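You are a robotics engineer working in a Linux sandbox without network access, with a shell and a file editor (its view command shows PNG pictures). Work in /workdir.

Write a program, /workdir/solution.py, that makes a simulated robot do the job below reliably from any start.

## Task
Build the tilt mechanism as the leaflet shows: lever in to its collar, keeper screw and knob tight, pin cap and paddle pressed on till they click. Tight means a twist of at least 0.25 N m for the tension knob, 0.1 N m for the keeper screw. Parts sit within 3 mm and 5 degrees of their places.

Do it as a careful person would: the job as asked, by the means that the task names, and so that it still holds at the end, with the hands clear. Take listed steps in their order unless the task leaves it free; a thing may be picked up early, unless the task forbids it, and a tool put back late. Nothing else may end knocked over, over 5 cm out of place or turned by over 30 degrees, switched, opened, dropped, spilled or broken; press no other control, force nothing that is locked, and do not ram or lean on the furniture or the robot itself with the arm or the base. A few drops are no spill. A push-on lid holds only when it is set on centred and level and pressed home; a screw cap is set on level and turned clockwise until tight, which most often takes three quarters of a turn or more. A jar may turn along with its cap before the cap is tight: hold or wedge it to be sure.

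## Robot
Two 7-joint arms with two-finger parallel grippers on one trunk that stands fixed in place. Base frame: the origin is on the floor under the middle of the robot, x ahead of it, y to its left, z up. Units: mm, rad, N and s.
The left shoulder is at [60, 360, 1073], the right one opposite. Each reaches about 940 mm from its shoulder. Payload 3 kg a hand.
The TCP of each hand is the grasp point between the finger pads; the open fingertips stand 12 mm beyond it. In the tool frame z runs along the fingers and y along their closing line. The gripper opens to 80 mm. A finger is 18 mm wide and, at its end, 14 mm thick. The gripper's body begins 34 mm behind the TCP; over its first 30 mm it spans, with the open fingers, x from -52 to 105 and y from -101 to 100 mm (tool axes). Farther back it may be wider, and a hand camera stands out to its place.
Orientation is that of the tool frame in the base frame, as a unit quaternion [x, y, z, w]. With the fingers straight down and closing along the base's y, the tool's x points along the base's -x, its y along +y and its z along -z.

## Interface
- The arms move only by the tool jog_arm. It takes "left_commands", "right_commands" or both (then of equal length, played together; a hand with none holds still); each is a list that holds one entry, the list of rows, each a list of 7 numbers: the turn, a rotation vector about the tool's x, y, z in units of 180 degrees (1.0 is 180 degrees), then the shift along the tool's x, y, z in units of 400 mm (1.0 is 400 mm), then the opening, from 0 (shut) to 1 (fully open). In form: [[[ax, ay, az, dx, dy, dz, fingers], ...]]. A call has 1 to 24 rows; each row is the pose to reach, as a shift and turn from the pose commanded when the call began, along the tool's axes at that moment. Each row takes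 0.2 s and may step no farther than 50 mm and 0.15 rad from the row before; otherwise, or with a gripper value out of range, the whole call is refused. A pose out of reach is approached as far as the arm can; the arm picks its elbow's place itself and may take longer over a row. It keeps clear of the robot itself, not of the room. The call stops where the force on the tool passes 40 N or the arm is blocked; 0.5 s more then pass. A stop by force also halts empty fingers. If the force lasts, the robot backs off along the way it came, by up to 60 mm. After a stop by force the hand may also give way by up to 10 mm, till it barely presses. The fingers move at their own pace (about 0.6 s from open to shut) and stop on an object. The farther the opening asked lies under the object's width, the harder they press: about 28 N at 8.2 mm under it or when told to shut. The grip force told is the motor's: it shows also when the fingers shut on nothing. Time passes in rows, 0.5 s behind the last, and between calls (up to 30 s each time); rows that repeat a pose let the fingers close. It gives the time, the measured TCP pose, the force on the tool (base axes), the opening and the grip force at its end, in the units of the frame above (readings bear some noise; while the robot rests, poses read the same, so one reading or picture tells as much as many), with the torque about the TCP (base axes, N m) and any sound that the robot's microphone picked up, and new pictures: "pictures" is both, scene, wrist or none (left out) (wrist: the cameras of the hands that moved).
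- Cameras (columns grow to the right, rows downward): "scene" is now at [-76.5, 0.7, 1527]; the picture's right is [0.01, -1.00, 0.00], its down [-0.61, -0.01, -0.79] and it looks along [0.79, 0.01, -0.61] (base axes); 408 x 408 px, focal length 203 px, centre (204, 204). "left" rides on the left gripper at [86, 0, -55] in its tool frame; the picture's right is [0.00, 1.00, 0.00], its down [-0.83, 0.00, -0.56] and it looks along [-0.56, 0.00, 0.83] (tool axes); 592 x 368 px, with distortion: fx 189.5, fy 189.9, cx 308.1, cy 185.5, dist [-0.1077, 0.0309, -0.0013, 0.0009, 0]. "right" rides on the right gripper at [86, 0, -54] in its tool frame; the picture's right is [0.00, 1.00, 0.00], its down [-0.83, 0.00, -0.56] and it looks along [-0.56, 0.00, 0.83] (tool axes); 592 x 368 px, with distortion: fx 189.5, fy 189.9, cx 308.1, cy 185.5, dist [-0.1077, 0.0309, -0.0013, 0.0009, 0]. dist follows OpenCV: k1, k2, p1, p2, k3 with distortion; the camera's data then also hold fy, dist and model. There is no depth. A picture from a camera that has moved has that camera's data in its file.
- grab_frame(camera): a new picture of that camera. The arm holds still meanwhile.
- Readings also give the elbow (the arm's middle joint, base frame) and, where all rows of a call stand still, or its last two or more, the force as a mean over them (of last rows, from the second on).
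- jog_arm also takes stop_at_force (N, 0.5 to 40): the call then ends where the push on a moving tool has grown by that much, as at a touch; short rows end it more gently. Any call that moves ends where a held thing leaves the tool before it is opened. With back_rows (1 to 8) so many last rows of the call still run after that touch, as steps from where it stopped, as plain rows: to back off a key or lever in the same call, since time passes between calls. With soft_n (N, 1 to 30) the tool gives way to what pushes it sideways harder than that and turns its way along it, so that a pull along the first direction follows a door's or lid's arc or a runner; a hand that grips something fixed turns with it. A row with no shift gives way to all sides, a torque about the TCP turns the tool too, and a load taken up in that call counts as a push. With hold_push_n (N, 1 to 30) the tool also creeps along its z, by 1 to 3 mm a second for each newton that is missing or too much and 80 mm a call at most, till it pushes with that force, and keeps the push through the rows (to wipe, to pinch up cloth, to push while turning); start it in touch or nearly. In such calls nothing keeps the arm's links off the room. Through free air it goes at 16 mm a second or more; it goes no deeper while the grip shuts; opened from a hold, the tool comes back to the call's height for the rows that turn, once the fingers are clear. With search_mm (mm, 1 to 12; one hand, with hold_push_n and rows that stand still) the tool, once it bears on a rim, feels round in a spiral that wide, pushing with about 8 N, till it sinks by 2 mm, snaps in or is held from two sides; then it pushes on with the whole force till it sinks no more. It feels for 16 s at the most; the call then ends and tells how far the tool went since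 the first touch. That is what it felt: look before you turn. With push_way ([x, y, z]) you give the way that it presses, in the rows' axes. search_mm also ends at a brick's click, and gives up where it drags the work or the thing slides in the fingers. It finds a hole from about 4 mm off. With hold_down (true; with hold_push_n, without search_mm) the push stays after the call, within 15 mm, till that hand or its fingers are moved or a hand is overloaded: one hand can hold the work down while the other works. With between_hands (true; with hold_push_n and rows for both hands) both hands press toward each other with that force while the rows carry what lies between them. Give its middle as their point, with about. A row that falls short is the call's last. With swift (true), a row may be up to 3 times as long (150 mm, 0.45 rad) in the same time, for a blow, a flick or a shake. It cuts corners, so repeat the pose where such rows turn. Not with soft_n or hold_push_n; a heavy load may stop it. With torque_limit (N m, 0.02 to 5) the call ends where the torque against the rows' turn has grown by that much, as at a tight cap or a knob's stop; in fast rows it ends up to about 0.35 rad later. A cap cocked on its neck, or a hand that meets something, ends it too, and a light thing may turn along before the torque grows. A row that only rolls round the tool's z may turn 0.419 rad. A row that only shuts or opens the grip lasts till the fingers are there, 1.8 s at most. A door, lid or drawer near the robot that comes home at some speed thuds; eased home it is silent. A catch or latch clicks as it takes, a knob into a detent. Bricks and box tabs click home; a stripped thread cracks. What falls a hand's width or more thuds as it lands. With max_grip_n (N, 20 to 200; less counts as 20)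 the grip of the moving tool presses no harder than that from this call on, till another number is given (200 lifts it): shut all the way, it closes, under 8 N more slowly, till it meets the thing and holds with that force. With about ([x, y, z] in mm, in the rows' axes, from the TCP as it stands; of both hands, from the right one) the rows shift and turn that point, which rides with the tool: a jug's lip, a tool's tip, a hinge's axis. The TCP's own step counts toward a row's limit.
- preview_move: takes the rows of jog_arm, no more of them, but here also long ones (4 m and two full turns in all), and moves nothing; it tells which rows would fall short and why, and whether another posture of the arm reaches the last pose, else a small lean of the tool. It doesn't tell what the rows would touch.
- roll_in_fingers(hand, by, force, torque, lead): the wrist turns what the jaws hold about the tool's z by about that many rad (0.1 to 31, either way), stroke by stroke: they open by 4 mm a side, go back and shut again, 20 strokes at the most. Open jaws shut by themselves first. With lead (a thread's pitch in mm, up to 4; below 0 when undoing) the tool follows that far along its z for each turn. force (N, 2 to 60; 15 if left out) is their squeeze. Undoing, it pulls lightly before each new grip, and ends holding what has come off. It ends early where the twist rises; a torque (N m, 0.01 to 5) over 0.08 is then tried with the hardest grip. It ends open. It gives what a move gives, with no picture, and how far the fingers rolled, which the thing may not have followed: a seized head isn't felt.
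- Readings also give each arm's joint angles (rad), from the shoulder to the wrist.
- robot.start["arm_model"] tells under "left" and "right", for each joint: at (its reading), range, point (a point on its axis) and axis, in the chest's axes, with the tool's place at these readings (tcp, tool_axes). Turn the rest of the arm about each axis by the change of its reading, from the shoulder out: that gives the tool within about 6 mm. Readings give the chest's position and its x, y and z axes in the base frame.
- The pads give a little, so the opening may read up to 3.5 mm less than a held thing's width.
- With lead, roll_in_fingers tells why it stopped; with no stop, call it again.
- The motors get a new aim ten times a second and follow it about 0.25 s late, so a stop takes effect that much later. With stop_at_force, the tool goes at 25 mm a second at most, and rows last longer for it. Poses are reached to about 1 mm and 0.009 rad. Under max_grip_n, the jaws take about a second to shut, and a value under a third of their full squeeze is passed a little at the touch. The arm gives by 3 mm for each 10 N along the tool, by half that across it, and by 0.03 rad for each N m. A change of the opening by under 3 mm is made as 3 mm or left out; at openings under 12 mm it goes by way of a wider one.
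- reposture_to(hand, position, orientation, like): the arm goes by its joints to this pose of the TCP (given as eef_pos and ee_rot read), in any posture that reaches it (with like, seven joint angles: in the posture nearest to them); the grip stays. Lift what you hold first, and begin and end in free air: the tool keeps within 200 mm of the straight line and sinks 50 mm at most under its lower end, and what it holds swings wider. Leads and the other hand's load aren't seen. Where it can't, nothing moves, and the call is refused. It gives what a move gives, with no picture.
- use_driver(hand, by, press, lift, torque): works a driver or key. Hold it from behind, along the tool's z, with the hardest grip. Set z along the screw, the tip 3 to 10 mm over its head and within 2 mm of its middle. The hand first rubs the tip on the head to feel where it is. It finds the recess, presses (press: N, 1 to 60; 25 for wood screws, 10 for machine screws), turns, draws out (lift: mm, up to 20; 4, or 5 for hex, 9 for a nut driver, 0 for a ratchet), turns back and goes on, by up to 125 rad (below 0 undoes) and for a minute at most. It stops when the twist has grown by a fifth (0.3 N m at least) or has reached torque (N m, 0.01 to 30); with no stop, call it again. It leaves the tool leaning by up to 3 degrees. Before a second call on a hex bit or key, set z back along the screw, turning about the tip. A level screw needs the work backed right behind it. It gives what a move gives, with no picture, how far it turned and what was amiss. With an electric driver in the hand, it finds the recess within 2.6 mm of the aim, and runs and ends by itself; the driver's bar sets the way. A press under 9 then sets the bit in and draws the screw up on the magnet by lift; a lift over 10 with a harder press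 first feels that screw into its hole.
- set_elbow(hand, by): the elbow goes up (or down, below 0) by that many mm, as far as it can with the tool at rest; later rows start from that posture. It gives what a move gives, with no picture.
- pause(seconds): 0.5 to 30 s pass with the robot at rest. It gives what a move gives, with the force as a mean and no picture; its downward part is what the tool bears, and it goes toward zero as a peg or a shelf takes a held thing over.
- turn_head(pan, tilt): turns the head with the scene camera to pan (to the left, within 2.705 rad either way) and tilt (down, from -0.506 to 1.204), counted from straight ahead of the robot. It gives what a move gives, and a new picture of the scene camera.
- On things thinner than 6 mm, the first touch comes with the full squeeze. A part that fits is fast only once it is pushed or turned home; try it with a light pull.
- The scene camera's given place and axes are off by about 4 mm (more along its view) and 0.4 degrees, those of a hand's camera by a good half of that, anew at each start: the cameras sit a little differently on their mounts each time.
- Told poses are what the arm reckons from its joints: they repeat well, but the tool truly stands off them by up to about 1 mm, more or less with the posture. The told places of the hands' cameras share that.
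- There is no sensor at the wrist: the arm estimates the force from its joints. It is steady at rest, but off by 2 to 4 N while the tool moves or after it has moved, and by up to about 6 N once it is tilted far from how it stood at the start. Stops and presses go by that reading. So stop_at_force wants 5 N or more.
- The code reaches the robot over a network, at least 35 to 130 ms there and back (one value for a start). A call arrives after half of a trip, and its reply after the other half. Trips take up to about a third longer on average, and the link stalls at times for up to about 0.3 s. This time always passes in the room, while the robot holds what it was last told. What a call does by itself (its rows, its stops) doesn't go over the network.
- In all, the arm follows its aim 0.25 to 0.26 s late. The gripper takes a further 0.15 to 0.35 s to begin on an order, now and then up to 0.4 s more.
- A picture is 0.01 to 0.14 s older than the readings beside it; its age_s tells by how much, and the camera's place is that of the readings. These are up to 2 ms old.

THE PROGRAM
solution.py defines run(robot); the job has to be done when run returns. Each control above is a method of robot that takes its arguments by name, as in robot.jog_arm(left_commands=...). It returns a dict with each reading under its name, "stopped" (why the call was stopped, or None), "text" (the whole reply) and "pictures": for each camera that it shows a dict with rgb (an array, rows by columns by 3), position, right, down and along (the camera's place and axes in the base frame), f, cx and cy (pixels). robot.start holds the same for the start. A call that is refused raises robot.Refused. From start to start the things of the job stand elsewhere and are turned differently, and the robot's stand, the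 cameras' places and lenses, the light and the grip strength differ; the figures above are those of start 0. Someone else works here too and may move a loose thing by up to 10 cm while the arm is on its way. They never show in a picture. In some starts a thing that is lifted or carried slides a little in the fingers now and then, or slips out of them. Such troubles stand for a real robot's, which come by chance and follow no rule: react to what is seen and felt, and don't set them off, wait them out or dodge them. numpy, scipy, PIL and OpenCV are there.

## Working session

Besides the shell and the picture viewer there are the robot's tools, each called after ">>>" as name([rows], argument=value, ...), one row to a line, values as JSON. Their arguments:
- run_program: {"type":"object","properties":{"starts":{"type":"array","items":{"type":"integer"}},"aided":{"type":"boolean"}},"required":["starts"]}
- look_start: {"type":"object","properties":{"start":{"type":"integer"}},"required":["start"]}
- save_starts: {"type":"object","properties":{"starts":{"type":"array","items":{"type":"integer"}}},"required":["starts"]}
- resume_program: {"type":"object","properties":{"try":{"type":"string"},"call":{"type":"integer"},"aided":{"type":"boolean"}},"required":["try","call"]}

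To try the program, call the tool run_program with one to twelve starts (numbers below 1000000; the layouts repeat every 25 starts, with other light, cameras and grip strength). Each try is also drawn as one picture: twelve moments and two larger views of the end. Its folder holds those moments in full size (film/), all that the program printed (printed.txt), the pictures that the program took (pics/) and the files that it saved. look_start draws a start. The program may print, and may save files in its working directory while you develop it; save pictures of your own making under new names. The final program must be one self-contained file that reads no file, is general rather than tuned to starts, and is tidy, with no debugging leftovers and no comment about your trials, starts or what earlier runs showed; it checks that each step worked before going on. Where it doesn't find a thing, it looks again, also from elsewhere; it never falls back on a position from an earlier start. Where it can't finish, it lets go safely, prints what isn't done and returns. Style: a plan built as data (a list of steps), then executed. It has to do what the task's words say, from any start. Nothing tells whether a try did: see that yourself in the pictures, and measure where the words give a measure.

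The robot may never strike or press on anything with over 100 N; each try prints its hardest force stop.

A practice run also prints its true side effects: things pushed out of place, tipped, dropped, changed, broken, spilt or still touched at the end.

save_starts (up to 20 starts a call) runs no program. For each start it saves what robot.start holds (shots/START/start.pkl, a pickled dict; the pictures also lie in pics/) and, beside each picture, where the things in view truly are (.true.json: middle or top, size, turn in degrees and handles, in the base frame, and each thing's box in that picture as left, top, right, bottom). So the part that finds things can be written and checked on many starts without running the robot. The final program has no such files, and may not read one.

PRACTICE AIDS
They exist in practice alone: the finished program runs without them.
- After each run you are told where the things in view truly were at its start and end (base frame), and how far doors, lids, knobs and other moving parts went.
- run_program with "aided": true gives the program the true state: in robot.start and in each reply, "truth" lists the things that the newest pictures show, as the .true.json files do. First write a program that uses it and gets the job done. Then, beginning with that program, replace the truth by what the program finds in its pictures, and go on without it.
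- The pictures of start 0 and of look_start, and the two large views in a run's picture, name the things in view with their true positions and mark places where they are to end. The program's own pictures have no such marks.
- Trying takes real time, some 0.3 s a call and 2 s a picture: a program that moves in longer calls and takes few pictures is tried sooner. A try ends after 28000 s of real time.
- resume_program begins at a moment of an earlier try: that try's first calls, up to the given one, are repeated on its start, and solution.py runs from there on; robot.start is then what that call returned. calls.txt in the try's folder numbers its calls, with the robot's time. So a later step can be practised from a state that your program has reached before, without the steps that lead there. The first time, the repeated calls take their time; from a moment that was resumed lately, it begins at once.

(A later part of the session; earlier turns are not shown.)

View /workdir/tmp/a.png

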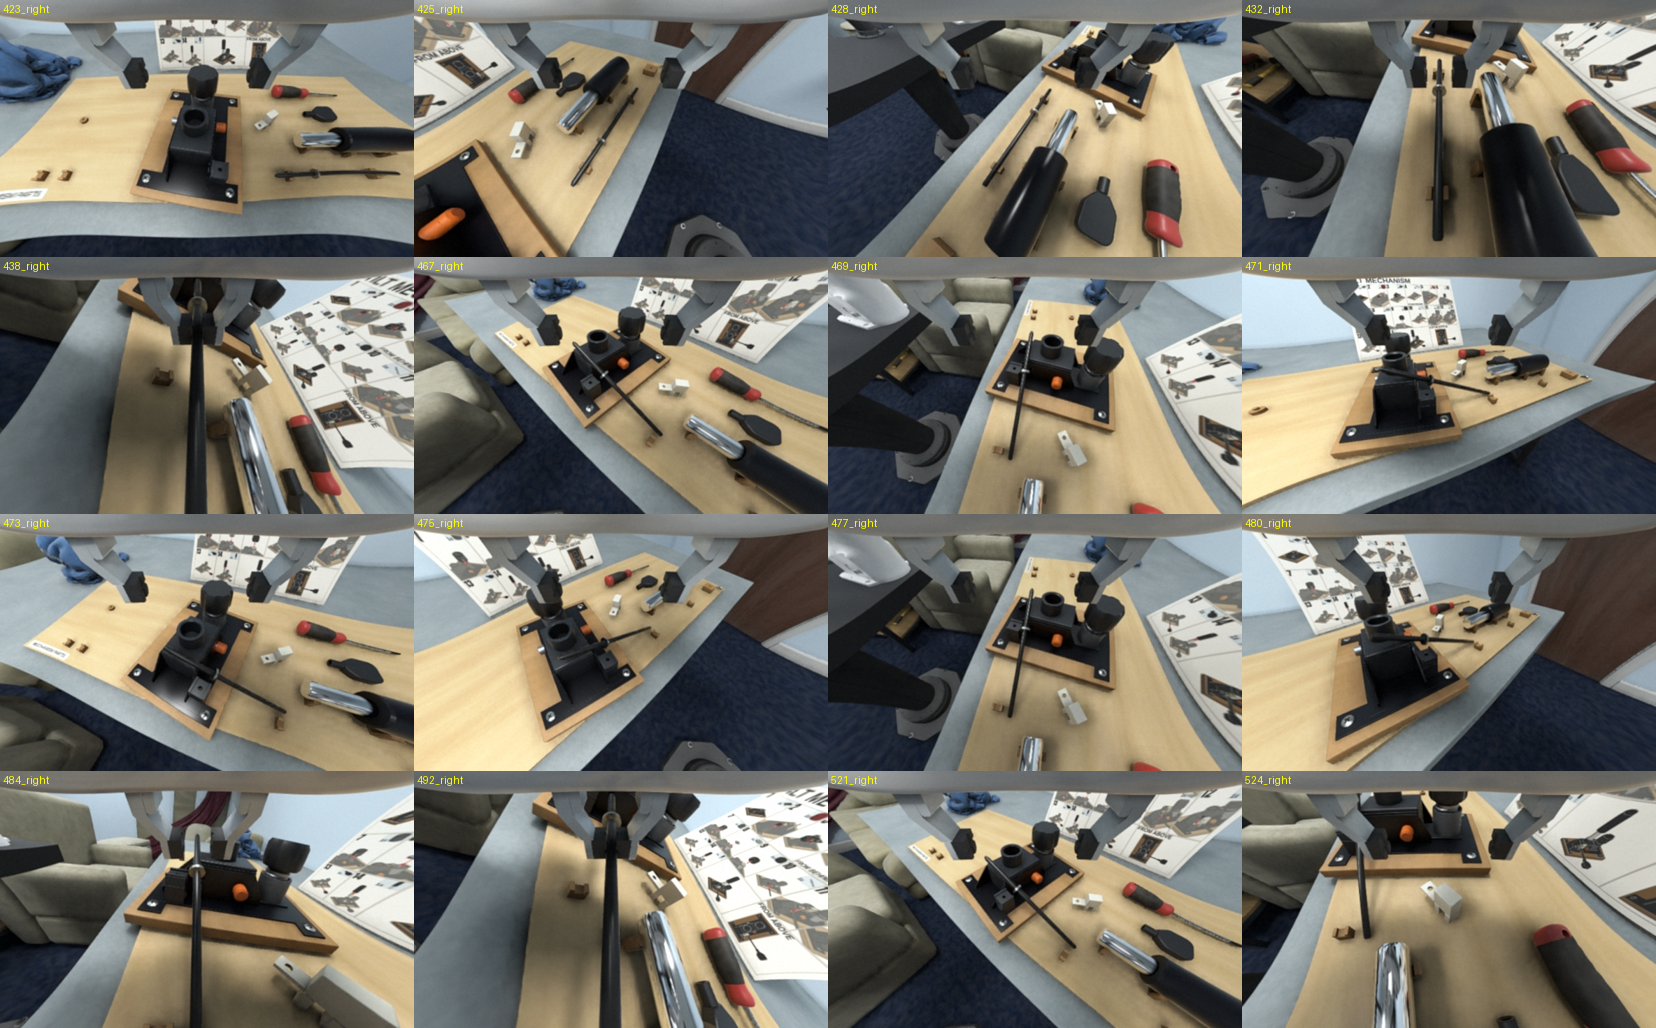

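```bash
cd /workdir; export OMP_NUM_THREADS=1; for s in 181 174; do echo $s $(ls runs/070_start$s/pics/*.png | xargs -n1 basename | sed 's/.png//; s/_right/r/; s/_left/l/' | sort -n | awk '{n=$1+0} n>440 && n<1000' | tr '\n' ' '); done; cat src/b_models.py; cat dev/lab151.py; cat dev/logx.py
```

```text
181 443r 446r 448r 452r 462r 465r 467r 469r 472r 479r 493r 496r 500r 504r 507r 516r 523r 526r 530r 534r 543r 576r 582r 585r 588r 591r 596r 604r 637r 643r 646r 649r 652r 656r 665r 681r 683r 685r 687r 691r 697r 701l 713l 717l 723l 726l 733l 739l 749l 753l 759l 762l 769l 775l 779l 785l 788l 794l 801l 805l 811l 814l 820l 826l 830l 837l 840l 859l 870r 872r 874r 877r 880r 883r 886r 889r 891r 893r 895r 897r 899r 902r 904r 906r 909r 912r 914r 917r 919r 921r 924r 927r 930r 933r 935r 938r 940r 944l 946l 949l 951l 953l 957r 960r 963r 966r 968r 970r 973r 978l 982l 988l 993l
174 441r 448r 456r 459r 461r 465r 472r 480r 484r 487r 489r 492r 500r 507r 510r 514r 518r 528r 531r 534r 537r 539r 541r 543r 545r 549r 553r 557r 559r 561r 563r 565r 567r 569r 572r 576r 578r 581r 583r 585r 587r 590r 593r 596r 598r 601l 603l 605l 607l 609l 611l 614l 616l 618l 620l 622l 624l 628r 632r 635r 638r 640r 645r 653r 660r 663r 666r 668r 670r 673r 677r 679r 682r 684r 687r 691r 694r 696r 698r 701r 703r 706r 708r 710r 713r 717r 719r 722r 724r 726r 729r 731r 734r 736r 738r 740r 742r 745r 749r 753r 756r 758r 760r 763r 766r 768r 772l 774l 777l 780l 783l 785l 787l 789l 791l 793l 796l 798l 800l 802l 804l 808r 810r 813r 816r 820r 822r 825r 828r 831r 836r 838r 840r 842r 845r 848r 851r 854r 856r 858r 860r 862r 865r 868r 871r 876r 880r 883r 885r 887r 890r 893r 896r 898r 900r 903r 906r 909r 912r 915r 918r 920r 922r 924r 927r 929r 931r 936r 940r 944r 946r 948r 950r 953r 958l 960l 962l 964l 967l 969l 971l 973l 975l 977l 979l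 981l 985r 988r 991r 994r 996r 998r


def plate_shape():
    """x runs toward the stud, y to the side of the pin's head, z up from the foot."""
    s = Shape(4).box((-125, 125), (-88, 88), (0, 18)).box((-112.5, 112.5), (-58.4, 45.1), (18, 20.8), edges=False)
    half = [(83.7, 45.1), (83.7, 80.3), (112.5, 80.3), (112.5, -80.3), (83.7, -80.3), (83.7, -58.4)]
    s.loop([(x, y, 20.5) for x, y in half + [(-x, y) for x, y in half[::-1]]])
    for side in (1, -1):
        s.prism([(-98.2, 20.5), (39.7, 20.5), (39.7, 32), (21.7, 65), (-62.5, 65), (-98.2, 28)],
                *sorted((30.2 * side, 33 * side)), axes=(0, 2, 1))
        for y in (30.2 * side, 33 * side):
            s.ring((PIVOT[0], y, PIVOT[1]), Y, 4.6).ring((LEVER_HOLE[0], y, LEVER_HOLE[1]), Y, 4.3)
        s.ring((98.4, 67.2 * side, 23), Z, 6.6).ring((-98.4, 67.2 * side, 23), Z, 6.6)
    s.rod(20.5, 31.3, 3.1, at=(PEG, 0)).rod(20.5, 82, 3.8, at=(STUD, 0))
    for y in ((-57.6, -54.2), (-36.8, -33.3)):
        s.box((-87.3, -63.4), y, (55.7, 58))
    return s.box((-87.3, -63.4), (-57.6, -33.3), (20.5, 55.7)).ring((*SCREW_HOLE, 55.7), Z, 2.7)


def housing_shape():
    s = Shape(3).box((-75, 8.4), (-28.8, 28.8), (0, 50.7)).box((8.4, 74.8), (-24.4, 24.4), (0, 3.6))
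    s.rod(50.7, 77.2, 19.5, at=(SOCKET, 0)).ring((SOCKET, 0, 77.2), Z, 15.2).ring((51.2, 0, 5.5), Z, 10.3)
    for y in (-28.8, 28.8):
        s.ring((-9.4, y, 22.3), Y, 4.3).ring((-61.5, y, 31), Y, 4.3)
    return s


def keeper_shape():
    s = Shape(2).box((-26.2, -0.9), (-7.6, 7.6), (18, 40.3)).box((-0.9, 25.9), (-7.6, 7.6), (18, 20.5))
    s.box((-26.2, -18.5), (-7.6, 7.6), (0, 18)).box((-9.2, -0.9), (-7.6, 7.6), (0, 18))
    return s.ring((15.9, 0, 20.5), Z, 3)


def paddle_shape():
    outline = [(-9, 24), (9, 24), (21.3, 41), (21.3, 70.5), (15, 77), (-15, 77), (-21.3, 70.5), (-21.3, 41)]
    return Shape(3).prism(outline, -7.7, 7.7, axes=(1, 2, 0)).rod(0, 24, 7.5)


def gripper_shape(opening):
    """In the tool's frame; all but the fingers is drawn a little too large."""
    s = Shape().prism([(-21, -32), (21, -32), (34, -72), (34, -122), (-34, -122), (-34, -72)], -106, 106, (0, 2, 1), False)
    for side in (1, -1):
        y = lambda d: side * (opening / 2 + d)
        s.box((-9.2, 9.2), sorted((y(0), y(14))), (-5, 12.4), False)
        s.prism([(y(8), -5), (y(14), -5), (y(26), -24), (y(26), -34), (y(10), -34)], -10.5, 10.5, (1, 2, 0), False)
    s.box((-55, -25), (-27, 27), (-86, -34), False).box((20, 78), (-83, -20), (-150, -103), False)
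    s.prism([(73, -56), (93, -42), (117, -66), (100, -86), (30, -104), (30, -83)], -22, 22, (0, 2, 1), False)
    return s.rod(-290, -100, 50, edges=False)


def board_shape():
    """The parts board with its wooden cradles; z is 0 on its top."""
    s = Shape(10).loop([(-175, -450, 0), (175, -450, 0), (175, 450, 0), (-175, 450, 0)])
    for x, half, places, top in ((-134, 10, (295, 340), 15), (-139, 10, (-110, -270), 15),
                                 (-78, 21, (-155,), 30), (-78, 31, (-248, -316), 30)):
        for y in places:
            s.box((x - half, x + half), (y - 6, y + 6), (0, top), False)
    return s.box((-155, -125), (-405, -375), (0, 16), False).rod(0, 7, 10, at=(-5, 325), edges=False)


def surroundings_shape():
    """The room that the leaflet and the cloth take up behind the board, and the board's label."""
    s = Shape().prism([(190, -9), (400, -9), (400, 300), (365, 300)], -340, 340, (0, 2, 1), False)
    return s.box((60, 300), (480, 700), (-9, 80), False).box((-174, -154), (314, 444), (-2, -1), False)


def pad_marks(opening):
    """The edges between the dark pads and the fingers, as the hand's own camera sees them."""
    s = Shape(1.5)
    for side in (1, -1):
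        inner, outer = side * (opening / 2 + 2), side * (opening / 2 + 9)
        s.line((9.6, inner, 8), (9.6, outer, 8)).line((9.6, outer, 7), (9.6, outer, -4.8))
        s.line((8.6, outer, -5.85), (-8.6, outer, -5.85)).line((-9.6, outer - side, -5.85), (-9.6, inner + side, -5.85))
    return s


# Places on the plate and in the housing.
PEG, STUD, SOCKET = -20.3, 65.4, -35.5
PIVOT, LEVER_HOLE, SCREW_HOLE = (5.8, 43), (-46.2, 52), (-75.3, -45.5)

# Round parts have their z along their axis and their origin at the end that goes in first.
SHAPES = {
    "board": board_shape(),
    "surroundings": surroundings_shape(),
    "plate": plate_shape(),
    "stop": Shape(2).rod(0, 14, 11).ring((0, 0, 14), Z, 4.3),
    "housing": housing_shape(),
    "pin": Shape(2).turned((0, 2.3), (4, 3.9), (78, 3.9), (78, 7.9), (91.5, 7.9)),
    "cap": Shape(1.5).turned((0, 8.4), (15.2, 8.4), (16.7, 7)),
    "spring": Shape(2.5).rod(0, 39.2, 17).ring((0, 0, 39.2), Z, 13.1),
    "sleeve": Shape(3).rod(0, 37, 23).ring((0, 0, 37), Z, 18.5),
    "washer": Shape(2).rod(0, 4.8, 17.1).ring((0, 0, 4.8), Z, 5.3),
    "knob": Shape(3).turned((0, 16), (4, 16), (4, 24.3), (9, 26.7), (37, 26.7), (42, 24.3)),
    "lever": Shape(3).turned((0, 2.4), (5, 3.8), (74, 3.8), (74, 8.7), (77.3, 8.7), (77.3, 3.8), (220, 3.8)),
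    "keeper": keeper_shape(),
    "screw": Shape(1).turned((0, 2.35), (11.7, 2.35), (11.7, 4.8), (14.5, 4.8), (15.6, 3.7)),
    "paddle": paddle_shape(),
    "gas lift": Shape(4).turned((0, 12), (25, 13.9), (85, 13.9), (85, 24.4), (200, 24.4)),
    "screwdriver": Shape(3).turned((0, 1.2), (4, 2.3), (103.5, 2.3), (103.5, 10.3), (107.5, 12.7), (126.5, 12.5), (152, 16),
                                   (195.5, 16.8), (204, 10)).ring((0, 0, 126.5), Z, 12.6).ring((0, 0, 191.5), Z, 16.8),
}

SHAPES["screwdriver"].corners[:, 0] *= 0.8  # its handle is flatter than it is wide

SEATS = {
    "stop": shift(PEG, 0, 21),
    "housing": shift(14.8, 0, 21),
    "pin": frame(Y, (PIVOT[0], -45, PIVOT[1])),
    "cap": frame(-Y, (PIVOT[0], -33.3, PIVOT[1])),
    "spring": shift(STUD, 0, 25),
    "sleeve": shift(STUD, 0, 25),
    "washer": shift(STUD, 0, 65),
    "knob": shift(STUD, 0, 70),
    "lever": frame(-Y, (LEVER_HOLE[0], 41, LEVER_HOLE[1])),
    "keeper": shift(SCREW_HOLE[0] + 15.9, SCREW_HOLE[1], 37.7) @ turn(Z, 180),
    "screw": shift(*SCREW_HOLE, 46.5),
    "paddle": frame(-Y, (LEVER_HOLE[0], -157.3, LEVER_HOLE[1])),
    "gas lift": shift(14.8 + SOCKET, 0, 72),
}

BOARD, TABLE = 749.0, 740.0
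WORK = shift(-55, 55, 0) @ turn(Z, -10)  # here the plate has all its feet on the board, and both hands reach all round it


# ================================================================ DEV: resume 065_start151 after the pin's slip
_binit3=Bench.__init__
def _binit4(B,robot):
    cur=dict(robot.start); robot.start.update(pickle.load(open('/workdir/shots/151/start.pkl','rb'))); _binit3(B,robot)
    for h in B.hands: h.read(cur); h.aim=h.pose; h.asked=min(h.opening,80)
    B.left.line(shift(0,0,80)@B.left.aim); B.left.line(parked(B.left))
Bench.__init__=_binit4
def _survey(B):
    keep={n:PARTS.pop(n) for n in('stop','housing')}
    survey(B); PARTS.update(keep); B.mounted={n:SEATS[n] for n in keep}
    _log('SURVEYED',{n:_err(n,p) for n,p in B.poses.items() if n in PARTS})
PLAN[0]=('find the parts',_survey)
PLAN[1]=('skip',lambda b:None)
PLAN[3]=PLAN[4]=PLAN[1]


# ================================================================ DEV LOGGER (not part of the final program)
import pickle, os, json, time, traceback, sys
_NAMES={'mechanism plate':'plate','rubber stop':'stop','rocker housing':'housing','pivot pin':'pin','tension spring':'spring','spring sleeve':'sleeve','spring washer':'washer','height lever':'lever','lever keeper':'keeper','short gas lift':'gas lift','pin cap':'cap','tension knob':'knob','height paddle':'paddle','cross screwdriver':'screwdriver','keeper screw':'screw'}
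class _D: calls=0; pics=0; clock=0; truth={}; fresh=set(); f=None; bench=None; shots=[]; step=0
def _log(*a):
    if _D.f is None: _D.f=open('log.txt','a',buffering=1)
    _D.f.write('%4d %6.1f '%(_D.calls,_D.clock)+' '.join(str(x) for x in a)+'\n')
def _r(v,n=1): return np.round(np.asarray(v,float),n).tolist()
def _where(): return '>'.join(f.name for f in traceback.extract_stack()[:-2] if not f.name.startswith(('_','<')) and f.name not in('run','attempt','call','rows','line','main','wrapper'))[-70:]
def _err(name,pose):
    t=_D.truth.get(name)
    if t is None: return 'notruth'
    e=apply(pose,SHAPES[name].middle)-np.array(t['centre'])
    s='err%s'%_r(e)
    if name in('plate','housing','keeper'): s+=' dyaw %.1f'%((heading(pose)-t['yaw']-(-90 if name=='keeper' else 90)+180)%360-180)
    return s+(' tilt %.0f'%t.get('tilt',0))+('' if name in _D.fresh else ' STALE')
def _rel(name):
    t,p=_D.truth.get(name),_D.truth.get('plate')
    if not t or not p: return ''
    P=shift(p['centre'][0],p['centre'][1],749)@turn(Z,p['yaw']+90)
    return 'true-in-plate %s want %s'%(_r(apply(inv(P),t['centre'])),_r(apply(SEATS[name],SHAPES[name].middle)) if name in SEATS else '')
_call=Hand.call
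def _call2(self,control,**a):
    try: reply=_call(self,control,**a)
    finally: _D.calls+=1
    _D.clock=reply.get('clock',0)
    opts={k:(len(v[0]) if k.endswith('commands') else v) for k,v in a.items()}
    extra=[l for l in reply['text'].splitlines() if l.startswith('heard')] if control=='jog_arm' else [l for l in reply['text'].splitlines() if not l.startswith(('left_','right_','chest','head ','clock'))]
    _log(self.name[0],control[:4],str(opts).replace('_commands','').replace("'",'').replace('stop_at_force','saf'),'p',_r(self.pose[:3,3]),'z',_r(self.pose[:3,2],2),'F',_r(self.force),*(['M %.2f'%self.moment[2]] if 'hold_push_n' in a else []),'op %.1f'%self.opening,
         'q',_r(self.joints,1),'STOP:'+str(reply['stopped']) if reply['stopped'] else '',extra or '',_where())
    return reply
Hand.call=_call2
_track=Hand.track
def _track2(self,poses,stopped):
    _track(self,poses,stopped)
    if apart(poses[0],poses[-1])>.01:
        with open('track.txt','a') as f: f.write(json.dumps([_D.calls,self.name,bool(stopped),self.held,_r((poses[-1]-poses[-2])[:3,3],2),_r((self.pose-poses[-1])[:3,3],2),_r(rotvec(self.pose@inv(poses[-1])),2),_r(self.force),_r(self.doubt,2),round(apart(poses[0],poses[-1]),1)])+'\n')
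Hand.track=_track2
def _look(self):
    reply=self.robot.grab_frame(camera=self.name); _D.calls+=1; _D.pics+=1; _D.clock=reply.get('clock',_D.clock)
    _D.fresh=set()
    for x in reply.get('truth') or []:
        n=_NAMES.get(x['name'],x['name']); _D.truth[n]=x; _D.fresh.add(n)
    pic=reply['pictures'][self.name]; self.pose=camera_pose(pic)@inv(self.lens); shot=Shot(pic,self); shot.no=_D.calls; B=_D.bench
    os.makedirs('shots',exist_ok=True)
    pickle.dump(dict(pic={**pic,'rgb':cv2.imencode('.png',np.asarray(pic['rgb'],np.uint8))[1]},hand=self.name,truth=dict(_D.truth),fresh=_D.fresh,state=_state(B)),open('shots/%04d.pkl'%_D.calls,'wb'))
    _log(self.name[0],'LOOK',_where())
    return shot
Hand.look=_look
def _state(B):
    return dict(poses=dict(B.poses),mounted=dict(B.mounted),missing=dict(B.missing),watcher=B.watcher and B.watcher.name,homes=dict(B.homes),screw_tight=B.screw_tight,calls=_D.calls,step=_D.step,truth=dict(_D.truth),
        hands=[dict(mount=h.mount,wood=h.wood,held=h.held,grip=h.grip and dict(vars(h.grip)),sounds=list(h.sounds),barred=list(h.barred),aim=h.aim,asked=h.asked,doubt=h.doubt.copy(),move=h.move and (dict(vars(h.move.grip)),h.move.source),lens=h.lens,pose=h.pose,joints=h.joints,opening=h.opening) for h in B.hands])
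_fit=fit
def fit(shape,pose,shots,slack,*a,**k):
    f=_fit(shape,pose,shots,slack,*a,**k); who=sys._getframe(1).f_code.co_name
    if who not in('examine','<listcomp>','find_board','loosen','<genexpr>'):
        n=next(n for n,s in SHAPES.items() if s is shape)
        _log('  FIT',who,n,'shots',[getattr(s,'no',0) for s in shots],'sup %.2f n %d'%(f.support,f.count),'moved',_r(apply(f.pose,shape.middle)-apply(pose,shape.middle)),'turned',_r(rotvec(f.pose@inv(pose))),_err(n,f.pose))
    return f
_exam=Evidence.examine
def _exam2(self,name,pose):
    f=_exam(self,name,pose)
    if sys._getframe(1).f_code.co_name=='confirm': _log('  EXAM',name,'sup %.2f n %d'%(f.support,f.count),_err(name,f.pose))
    return f
Evidence.examine=_exam2
_search=Evidence.search
def _search2(self,name,*a,**k):
    t=time.process_time(); fits=_search(self,name,*a,**k)
    _log('  SEARCH',name,' | '.join('%.2f %s'%(f.support,_err(name,f.pose)) for f in distinct(name,fits)[:3]),'cpu %.1f'%(time.process_time()-t))
    return fits
Evidence.search=_search2
_scr=Evidence.scrutinise
def _scr2(self,name,*a):
    f=_scr(self,name,*a); _log('  SCRUT',name,[s.no for s in self.shots],'sup %.2f'%f.support,_err(name,f.pose),_r(apply(f.pose,SHAPES[name].middle),0),_r(f.pose[:3,2],2)); return f
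Evidence.scrutinise=_scr2
_confirm=confirm
def confirm(B,name,pose,least):
    f=_confirm(B,name,pose,least); ok=name in B.poses; _log('  CONFIRM',name,ok,'sup %.2f'%f.support,_err(name,B.poses[name]) if ok else '', 'z',_r(B.poses[name][:3,2],2) if ok else ''); return f
_pick=pick
def pick(B,m):
    _log('  PICK',m.name,m.hand.name,'grip',PARTS[m.name].grips.index(m.grip) if m.grip in PARTS[m.name].grips else 'S','w %.0f'%m.grip.width,'lean %.0f'%angle((m.source@m.grip.pose)[:3,2],-Z),'cost %.1f'%m.cost,'to',_r(m.target.pose[:3,3])); return _pick(B,m)
_seat=check_seat
def check_seat(B,h,name):
    try: return _seat(B,h,name)
    finally: _log('  SEAT',name,name in B.mounted,_rel(name))
_insert=insert
def insert(B,h,spin):
    name=h.held
    try: return _insert(B,h,spin)
    finally: _log('  INSERTED',name,name in B.mounted,'in seat frame',_r((inv(B.seat(name))@h.pose@inv(h.grip.pose))[:3,3]))
_seated=seated
def seated(B,name,shots):
    p=_seated(B,name,shots); _log('  SEATED',name,p is not None,[s.no for s in shots],_rel(name)); return p
_stroke=stroke
def stroke(B,h,nudge):
    r=_stroke(B,h,nudge); t=_D.truth.get('screw',{'centre':'','yaw':''})
    _log('  STROKE height %.1f'%r[0],r[1],'stray',_r(r[2][:2]),'screw',t['centre'],t['yaw'],'op %.1f'%h.opening); return r
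_ftip=find_tip
def find_tip(shot,length):
    t=_ftip(shot,length); _log('  TIP',None if t is None else _r(t),'op %.1f'%shot.opening); return t
_load=check_load
def check_load(B,h,shot):
    before=B.pose(h.held); _load(B,h,shot); _log('  LOAD',h.held,'moved',_r((B.pose(h.held)-before)[:3,3]),_err(h.held,B.pose(h.held)))
_cal=calibrate
def calibrate(h,*a):
    p=_cal(h,*a); _log('  MOUNT',h.name,_r(h.mount,2),'' if p is None else _err('plate',p)); return p
_tinit=Trouble.__init__
def _tinit2(self,*a): _tinit(self,*a); _log('TROUBLE',*a,_where())
Trouble.__init__=_tinit2
_carry=attempt
def attempt(B,action,*a):
    _D.bench=B; k=next((i for i,p in enumerate(PLAN) if p[1] is action and p[2:]==a),-1)
    _log('==== STEP',k,action.__name__,*(a if k>=0 else ()),'cpu %.0f'%time.process_time())
    if k>=0:
        _D.step=k
        if not os.path.exists('state%02d.pkl'%k): pickle.dump(_state(B),open('state%02d.pkl'%k,'wb'))
    if _D.step>_CFG.get('until',99): raise SystemExit
    return _carry(B,action,*a)
_CFG=json.load(open('/workdir/tmp/cfg.json')) if os.path.exists('/workdir/tmp/cfg.json') else {}
_binit=Bench.__init__
def _binit2(B,robot):
    if 'state' in _CFG:
        first=pickle.load(open(_CFG['start'],'rb'))
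        for k in('arm_model','pictures'): robot.start[k]=first[k]
    else: pickle.dump({k:robot.start[k] for k in robot.start},open('start.pkl','wb'))
    _binit(B,robot); _D.bench=B
    for x in robot.start.get('truth') or []: _D.truth[_NAMES.get(x['name'],x['name'])]=x
    if 'state' in _CFG:
        s=pickle.load(open(_CFG['state'],'rb')); _D.calls=s['calls']; _D.truth=s['truth']
        B.poses,B.mounted,B.missing,B.homes=s["poses"],s["mounted"],s.get("missing",{}),s.get("homes",{}); B.screw_tight=s.get("screw_tight",False); B.watcher=s['watcher'] and getattr(B,s['watcher'])
        for h,d in zip(B.hands,s['hands']):
            for k in('mount','wood','held','sounds','barred','aim','asked','lens','doubt'): setattr(h,k,d[k])
            h.move=d['move'] and Move(0,h,h.held,Grip(**d['move'][0]),d['move'][1],None)
            h.grip=d['grip'] and Grip(**d['grip'])
Bench.__init__=_binit2
_run=run
def run(robot):
    global print
    real=print
    if 'choices' in _CFG:
        r=robot.start; pic=next(iter(r['pictures'].values()))
        _CFG.update(min(_CFG['choices'],key=lambda c:min(norm(np.array(a)-(r.get(h+'_eef_pos') or [0,0,0])) for a,h in zip(c['at'],('left','right'))) if 'left_eef_pos' not in r else norm(np.array(c['at'][0])-r['left_eef_pos'])+norm(np.array(c['at'][1])-r['right_eef_pos'])))
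    def print(*a):
        _log('PRINT',*a)
        if not any(str(a[0])==p[0] for p in PLAN): real(str(_D.step),*a)
    if 'state' in _CFG:
        k=pickle.load(open(_CFG['state'],'rb'))['step']
        PLAN[:k]=[('skip',lambda b:None)]*k
    try: _run(robot)
    except SystemExit: real('until')
    except Exception:
        _log('CRASH',traceback.format_exc()); real('CRASH',traceback.format_exc()[-400:])
    _log('END cpu %.0f'%time.process_time())
```

```bash
cd /workdir; export OMP_NUM_THREADS=1; P=runs/070_start181/pics; python3 dev/mont.py tmp/a.png 5 0.6 - $P/{665,681,685}_right.png $P/{713,723,726,733,749,753,759,762,769,779,785,788,794,805,811,814,820,826,830,837,840,859}_left.png $P/{870,874,880,886,891}_right.png; P=runs/070_start174/pics; python3 dev/mont.py tmp/b.png 5 0.6 - $P/{507,510,514,518,528,531,534,537,539,541,543,545,549,553,557}_right.png; cat src/c_camera.py
```

```text
# ---------------------------------------------------------------- pictures and edge fitting

def camera_pose(picture):
    return rigid(np.column_stack([picture["right"], picture["down"], picture["along"]]), picture["position"])


class Shot:
    """One picture of a hand's camera, with where it was taken from."""

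    def __init__(self, picture, hand):
        self.rgb = np.asarray(picture["rgb"], np.float32)
        self.smooth = cv2.GaussianBlur(self.rgb, (0, 0), 0.6)
        self.focal = np.array([picture["f"], picture["fy"]])
        self.centre = np.array([picture["cx"], picture["cy"]])
        self.dist = np.array(picture["dist"], float)
        self.told, self.hand, self.tool, self.opening = camera_pose(picture), hand, hand.pose, hand.opening
        self.blockers = [(hand.shape(), hand.pose)]

    @property
    def camera(self):
        return self.told @ twist(self.hand.mount)

    @cached_property
    def tone(self):
        return cv2.GaussianBlur(np.log(self.rgb.mean(2) + 15), (0, 0), 1)

    @cached_property
    def grain(self):
        """The cosine and sine of twice the direction of the short edges, fading where they are faint."""
        x, y = (cv2.Sobel(np.log(self.smooth + 15), -1, *order, scale=1 / 8) for order in ((1, 0), (0, 1)))
        grain = np.dstack([(y * y - x * x).mean(2), -2 * (x * y).mean(2)]) / ((x * x + y * y).mean(2, keepdims=True) + 0.03 ** 2)
        half = np.arctan2(grain[..., 1], grain[..., 0]) / 2
        pixels, along = np.indices(half.shape[::-1]).T, np.dstack([np.cos(half), np.sin(half)])
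        goes_on = np.min([(self.sample(grain, pixels + k * along) * unit(grain)).sum(2) for k in (-15, 15)], 0)
        return np.float32(grain * ramp(goes_on, 0.3, 0.1)[..., None])

    def _distort(self, x, y):
        k1, k2, p1, p2, k3 = self.dist
        r2 = np.minimum(x * x + y * y, 5)
        k = 1 + r2 * (k1 + r2 * (k2 + r2 * k3))
        return np.stack([x * k + 2 * p1 * x * y + p2 * (r2 + 2 * x * x), y * k + p1 * (r2 + 2 * y * y) + 2 * p2 * x * y], -1)

    def project(self, points):
        c = apply(inv(self.camera), points)
        depth = np.maximum(c[..., 2], 1e-3)
        return self._distort(c[..., 0] / depth, c[..., 1] / depth) * self.focal + self.centre

    def rays(self, pixels):
        goal = (np.asarray(pixels, float) - self.centre) / self.focal
        xy = goal.copy()
        for _ in range(12):
            xy += goal - self._distort(xy[..., 0], xy[..., 1])
        return unit(np.concatenate([xy, np.ones_like(xy[..., :1])], -1) @ self.camera[:3, :3].T)

    def sees(self, points, blockers=(), margin=1.2):
        """Which points lie inside the picture and behind none of the blockers."""
        u, v = self.project(points).T
        seen = (u > 4) & (v > 4) & (u < self.rgb.shape[1] - 5) & (v < self.rgb.shape[0] - 5)
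        eye = self.camera[:3, 3]
        for shape, pose in [*self.blockers, *blockers]:
            if seen.any():
                back = inv(pose)
                solids = shape if shape is not self.blockers[0][0] else shape.front
                seen[seen] = ~solids.hides(apply(back, points[seen]), apply(back, eye), margin)
        return seen

    def sample(self, image, pixels, method=cv2.INTER_LINEAR):
        grid = np.asarray(pixels, np.float32).reshape(-1, 2)
        rows = -(-len(grid) // 4096)
        padded = np.resize(grid, (rows, min(len(grid), 4096), 2))
        values = cv2.remap(image, padded[..., 0], padded[..., 1], method, borderMode=cv2.BORDER_REPLICATE)
        return values.reshape(-1, *image.shape[2:])[:len(grid)].reshape(*np.shape(pixels)[:-1], *image.shape[2:])

    def outline(self, shape, pose, blockers=(), everything=False):
        """The model's visible edge points, their pixels and the edges' normals in the picture."""
        points, tangents = shape.edges(apply(inv(pose), self.camera[:3, 3]))
        points, tangents = apply(pose, points), tangents @ pose[:3, :3].T
        if not everything:
            seen = self.sees(points, blockers)
            points, tangents = points[seen], tangents[seen]
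        pixels = self.project(points)
        along = unit(self.project(points + 0.1 * tangents) - pixels)
        return points, pixels, along[:, ::-1] * (-1, 1)

    def along_edges(self, shape, pose, moves):
        """How many of the model's edge points have an edge of their direction, for each move in the picture."""
        eye = apply(inv(pose), self.camera[:3, 3])
        points, tangents = shape.edges(eye)
        pixels = self.project(apply(pose, points))
        x, y = unit(self.project(apply(pose, points + 0.1 * tangents)) - pixels).T
        wanted = np.c_[x * x - y * y, 2 * x * y] * norm(np.cross(tangents, unit(eye)))[:, None]
        return (self.sample(self.grain, pixels + moves) * wanted).sum((-1, -2))

    def match(self, shape, pose, reach, blockers=(), everything=False):
        """Looks across each model edge for the picture's edge.

        Returns the points, the pixels that each moves across its edge per mm, the edge's offset and its weight.
        """
        points, pixels, normals = self.outline(shape, pose, blockers, everything)
        if not len(points):
            return points, points, np.zeros(0), np.zeros(0)
        steps = np.arange(-reach - 1, reach + 1.01, 0.5)
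        across = pixels[:, None] + normals[:, None] * steps[:, None]
        along = (normals[:, ::-1] * (1, -1))[:, None]
        profile = sum(self.sample(self.smooth, across + k * along, cv2.INTER_CUBIC) for k in (-1, 0, 1)) / 3
        slope, steps = norm(profile[:, 2:] - profile[:, :-2]), steps[1:-1]
        middle = slope[:, 1:-1]
        peaks = (middle > slope[:, :-2]) & (middle >= slope[:, 2:])
        merit = peaks * np.sqrt(middle) * np.exp(-0.85 * (steps[1:-1] / reach) ** 2)
        i, j = np.arange(len(points)), merit.argmax(1) + 1
        a, b, c = slope[i, j - 1], slope[i, j], slope[i, j + 1]
        offsets = steps[j] + np.clip(0.25 * (a - c) / np.minimum(a - 2 * b + c, -1e-6), -0.5, 0.5)
        gains = np.stack([((self.project(points + 0.1 * axis) - pixels) * normals).sum(1) * 10 for axis in np.eye(3)], 1)
        return points, gains, offsets, np.clip((b - 5) / 20, 0, 1) * peaks.any(1)


def leverage(points, gains, axes):
    """Pixels per mm of shift and per degree of turn about the axes of a pose."""
    turning = np.cross(points - axes[:3, 3], gains) * np.pi / 180
    return np.hstack([gains @ axes[:3, :3], turning @ axes[:3, :3]])


def robust_step(jacobian, offsets, weights, slack, so_far, reach):
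    """A least-squares step that disregards outliers and is drawn back by the slack."""
    prior, step = 1 / np.maximum(np.asarray(slack, float), 1e-4) ** 2, np.zeros(len(slack))
    for width in (0.6, 0.4, 0.3, 0.25, 0.25):
        w = weights / (1 + ((offsets - jacobian @ step) / (max(reach, 1.6) * width)) ** 2) ** 2
        step = np.linalg.solve(jacobian.T @ (jacobian * w[:, None]) + np.diag(prior), jacobian.T @ (w * offsets) - prior * so_far)
    return step


@dataclass
class Fit:
    pose: np.ndarray
    support: float  # the share of the visible edge that the pictures confirm
    count: int


def fit(shape, pose, shots, slack, reaches=(4, 3, 2, 1.5), blockers=(), axes=None):
    """Moves a model onto its edges in the shots. slack: how far it may shift along and turn about the axes."""
    axes = shift(apply(pose, shape.corners.mean(0))) if axes is None else axes
    delta, now = np.zeros(6), pose
    for reach in reaches:
        points, gains, offsets, weights = map(np.concatenate, zip(*(s.match(shape, now, reach, blockers) for s in shots)))
        jacobian = leverage(points, gains, axes @ shift(delta[:3]))
        step = robust_step(jacobian, offsets, weights, slack, delta, reach)
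        delta = delta + step
        now = axes @ twist(delta) @ inv(axes) @ pose
    support = (weights * np.exp(-((offsets - jacobian @ step) / 0.7) ** 2)).sum() / max(len(weights), 1)
    return Fit(rigid(now[:3, :3], now[:3, 3]), support, len(weights))


def find_pads(hand, shots):
    """A first value of how the camera sits on its mount, from where the dark pads show."""
    grid = np.arange(-8, 8.1, 0.5)
    trials = np.array([(x, y, z) for z in np.arange(-13, 12, 1.0) for x in grid for y in grid])
    merit = np.zeros(len(trials))
    hand.mount = np.zeros(6)
    for shot in shots:
        points, pixels, normals = shot.outline(pad_marks(shot.opening), shot.tool, everything=True)
        middles = np.outer(np.sign(apply(inv(shot.tool), points)[:, 1]), (0, shot.opening / 2 + 4, 0)) + Z
        normals = normals * np.sign(((pixels - shot.project(apply(shot.tool, middles))) * normals).sum(1))[:, None]
        moved = shot.project(points - (trials @ shot.camera[:3, :3].T)[:, None])
        merit += np.tanh(2 * (shot.sample(shot.tone, moved + normals) - shot.sample(shot.tone, moved - normals))).mean(1)
    hand.mount[:3] = trials[merit.argmax()]


def calibrate(hand, shots, plate=None):
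    """Refines the camera's mount from the pads and, if given, from the plate, whose refined pose is returned."""
    slack, delta = np.array([2, 2, 3, 0.25, 0.25, 0.25, 5, 5, 5, 0.05, 0.05, 2]), np.zeros(6)
    for reach in (2.5, 2, 1.5, 1.5):
        blocks = []
        for shot in shots:
            points, gains, offsets, weights = shot.match(pad_marks(shot.opening), shot.tool, reach, everything=True)
            blocks.append((np.c_[-leverage(points, gains, shot.camera), 0 * gains, 0 * gains], offsets, weights * 8 / len(shots)))
            if plate is not None:
                now = plate @ twist(delta)
                points, gains, offsets, weights = shot.match(SHAPES["plate"], now, reach)
                blocks.append((np.c_[-leverage(points, gains, shot.camera), leverage(points, gains, now)], offsets, weights * 0.3))
        step = robust_step(*map(np.concatenate, zip(*blocks)), slack, np.r_[hand.mount, delta], reach)
        hand.mount, delta = hand.mount + step[:6], delta + step[6:]
    return None if plate is None else plate @ twist(delta)
```

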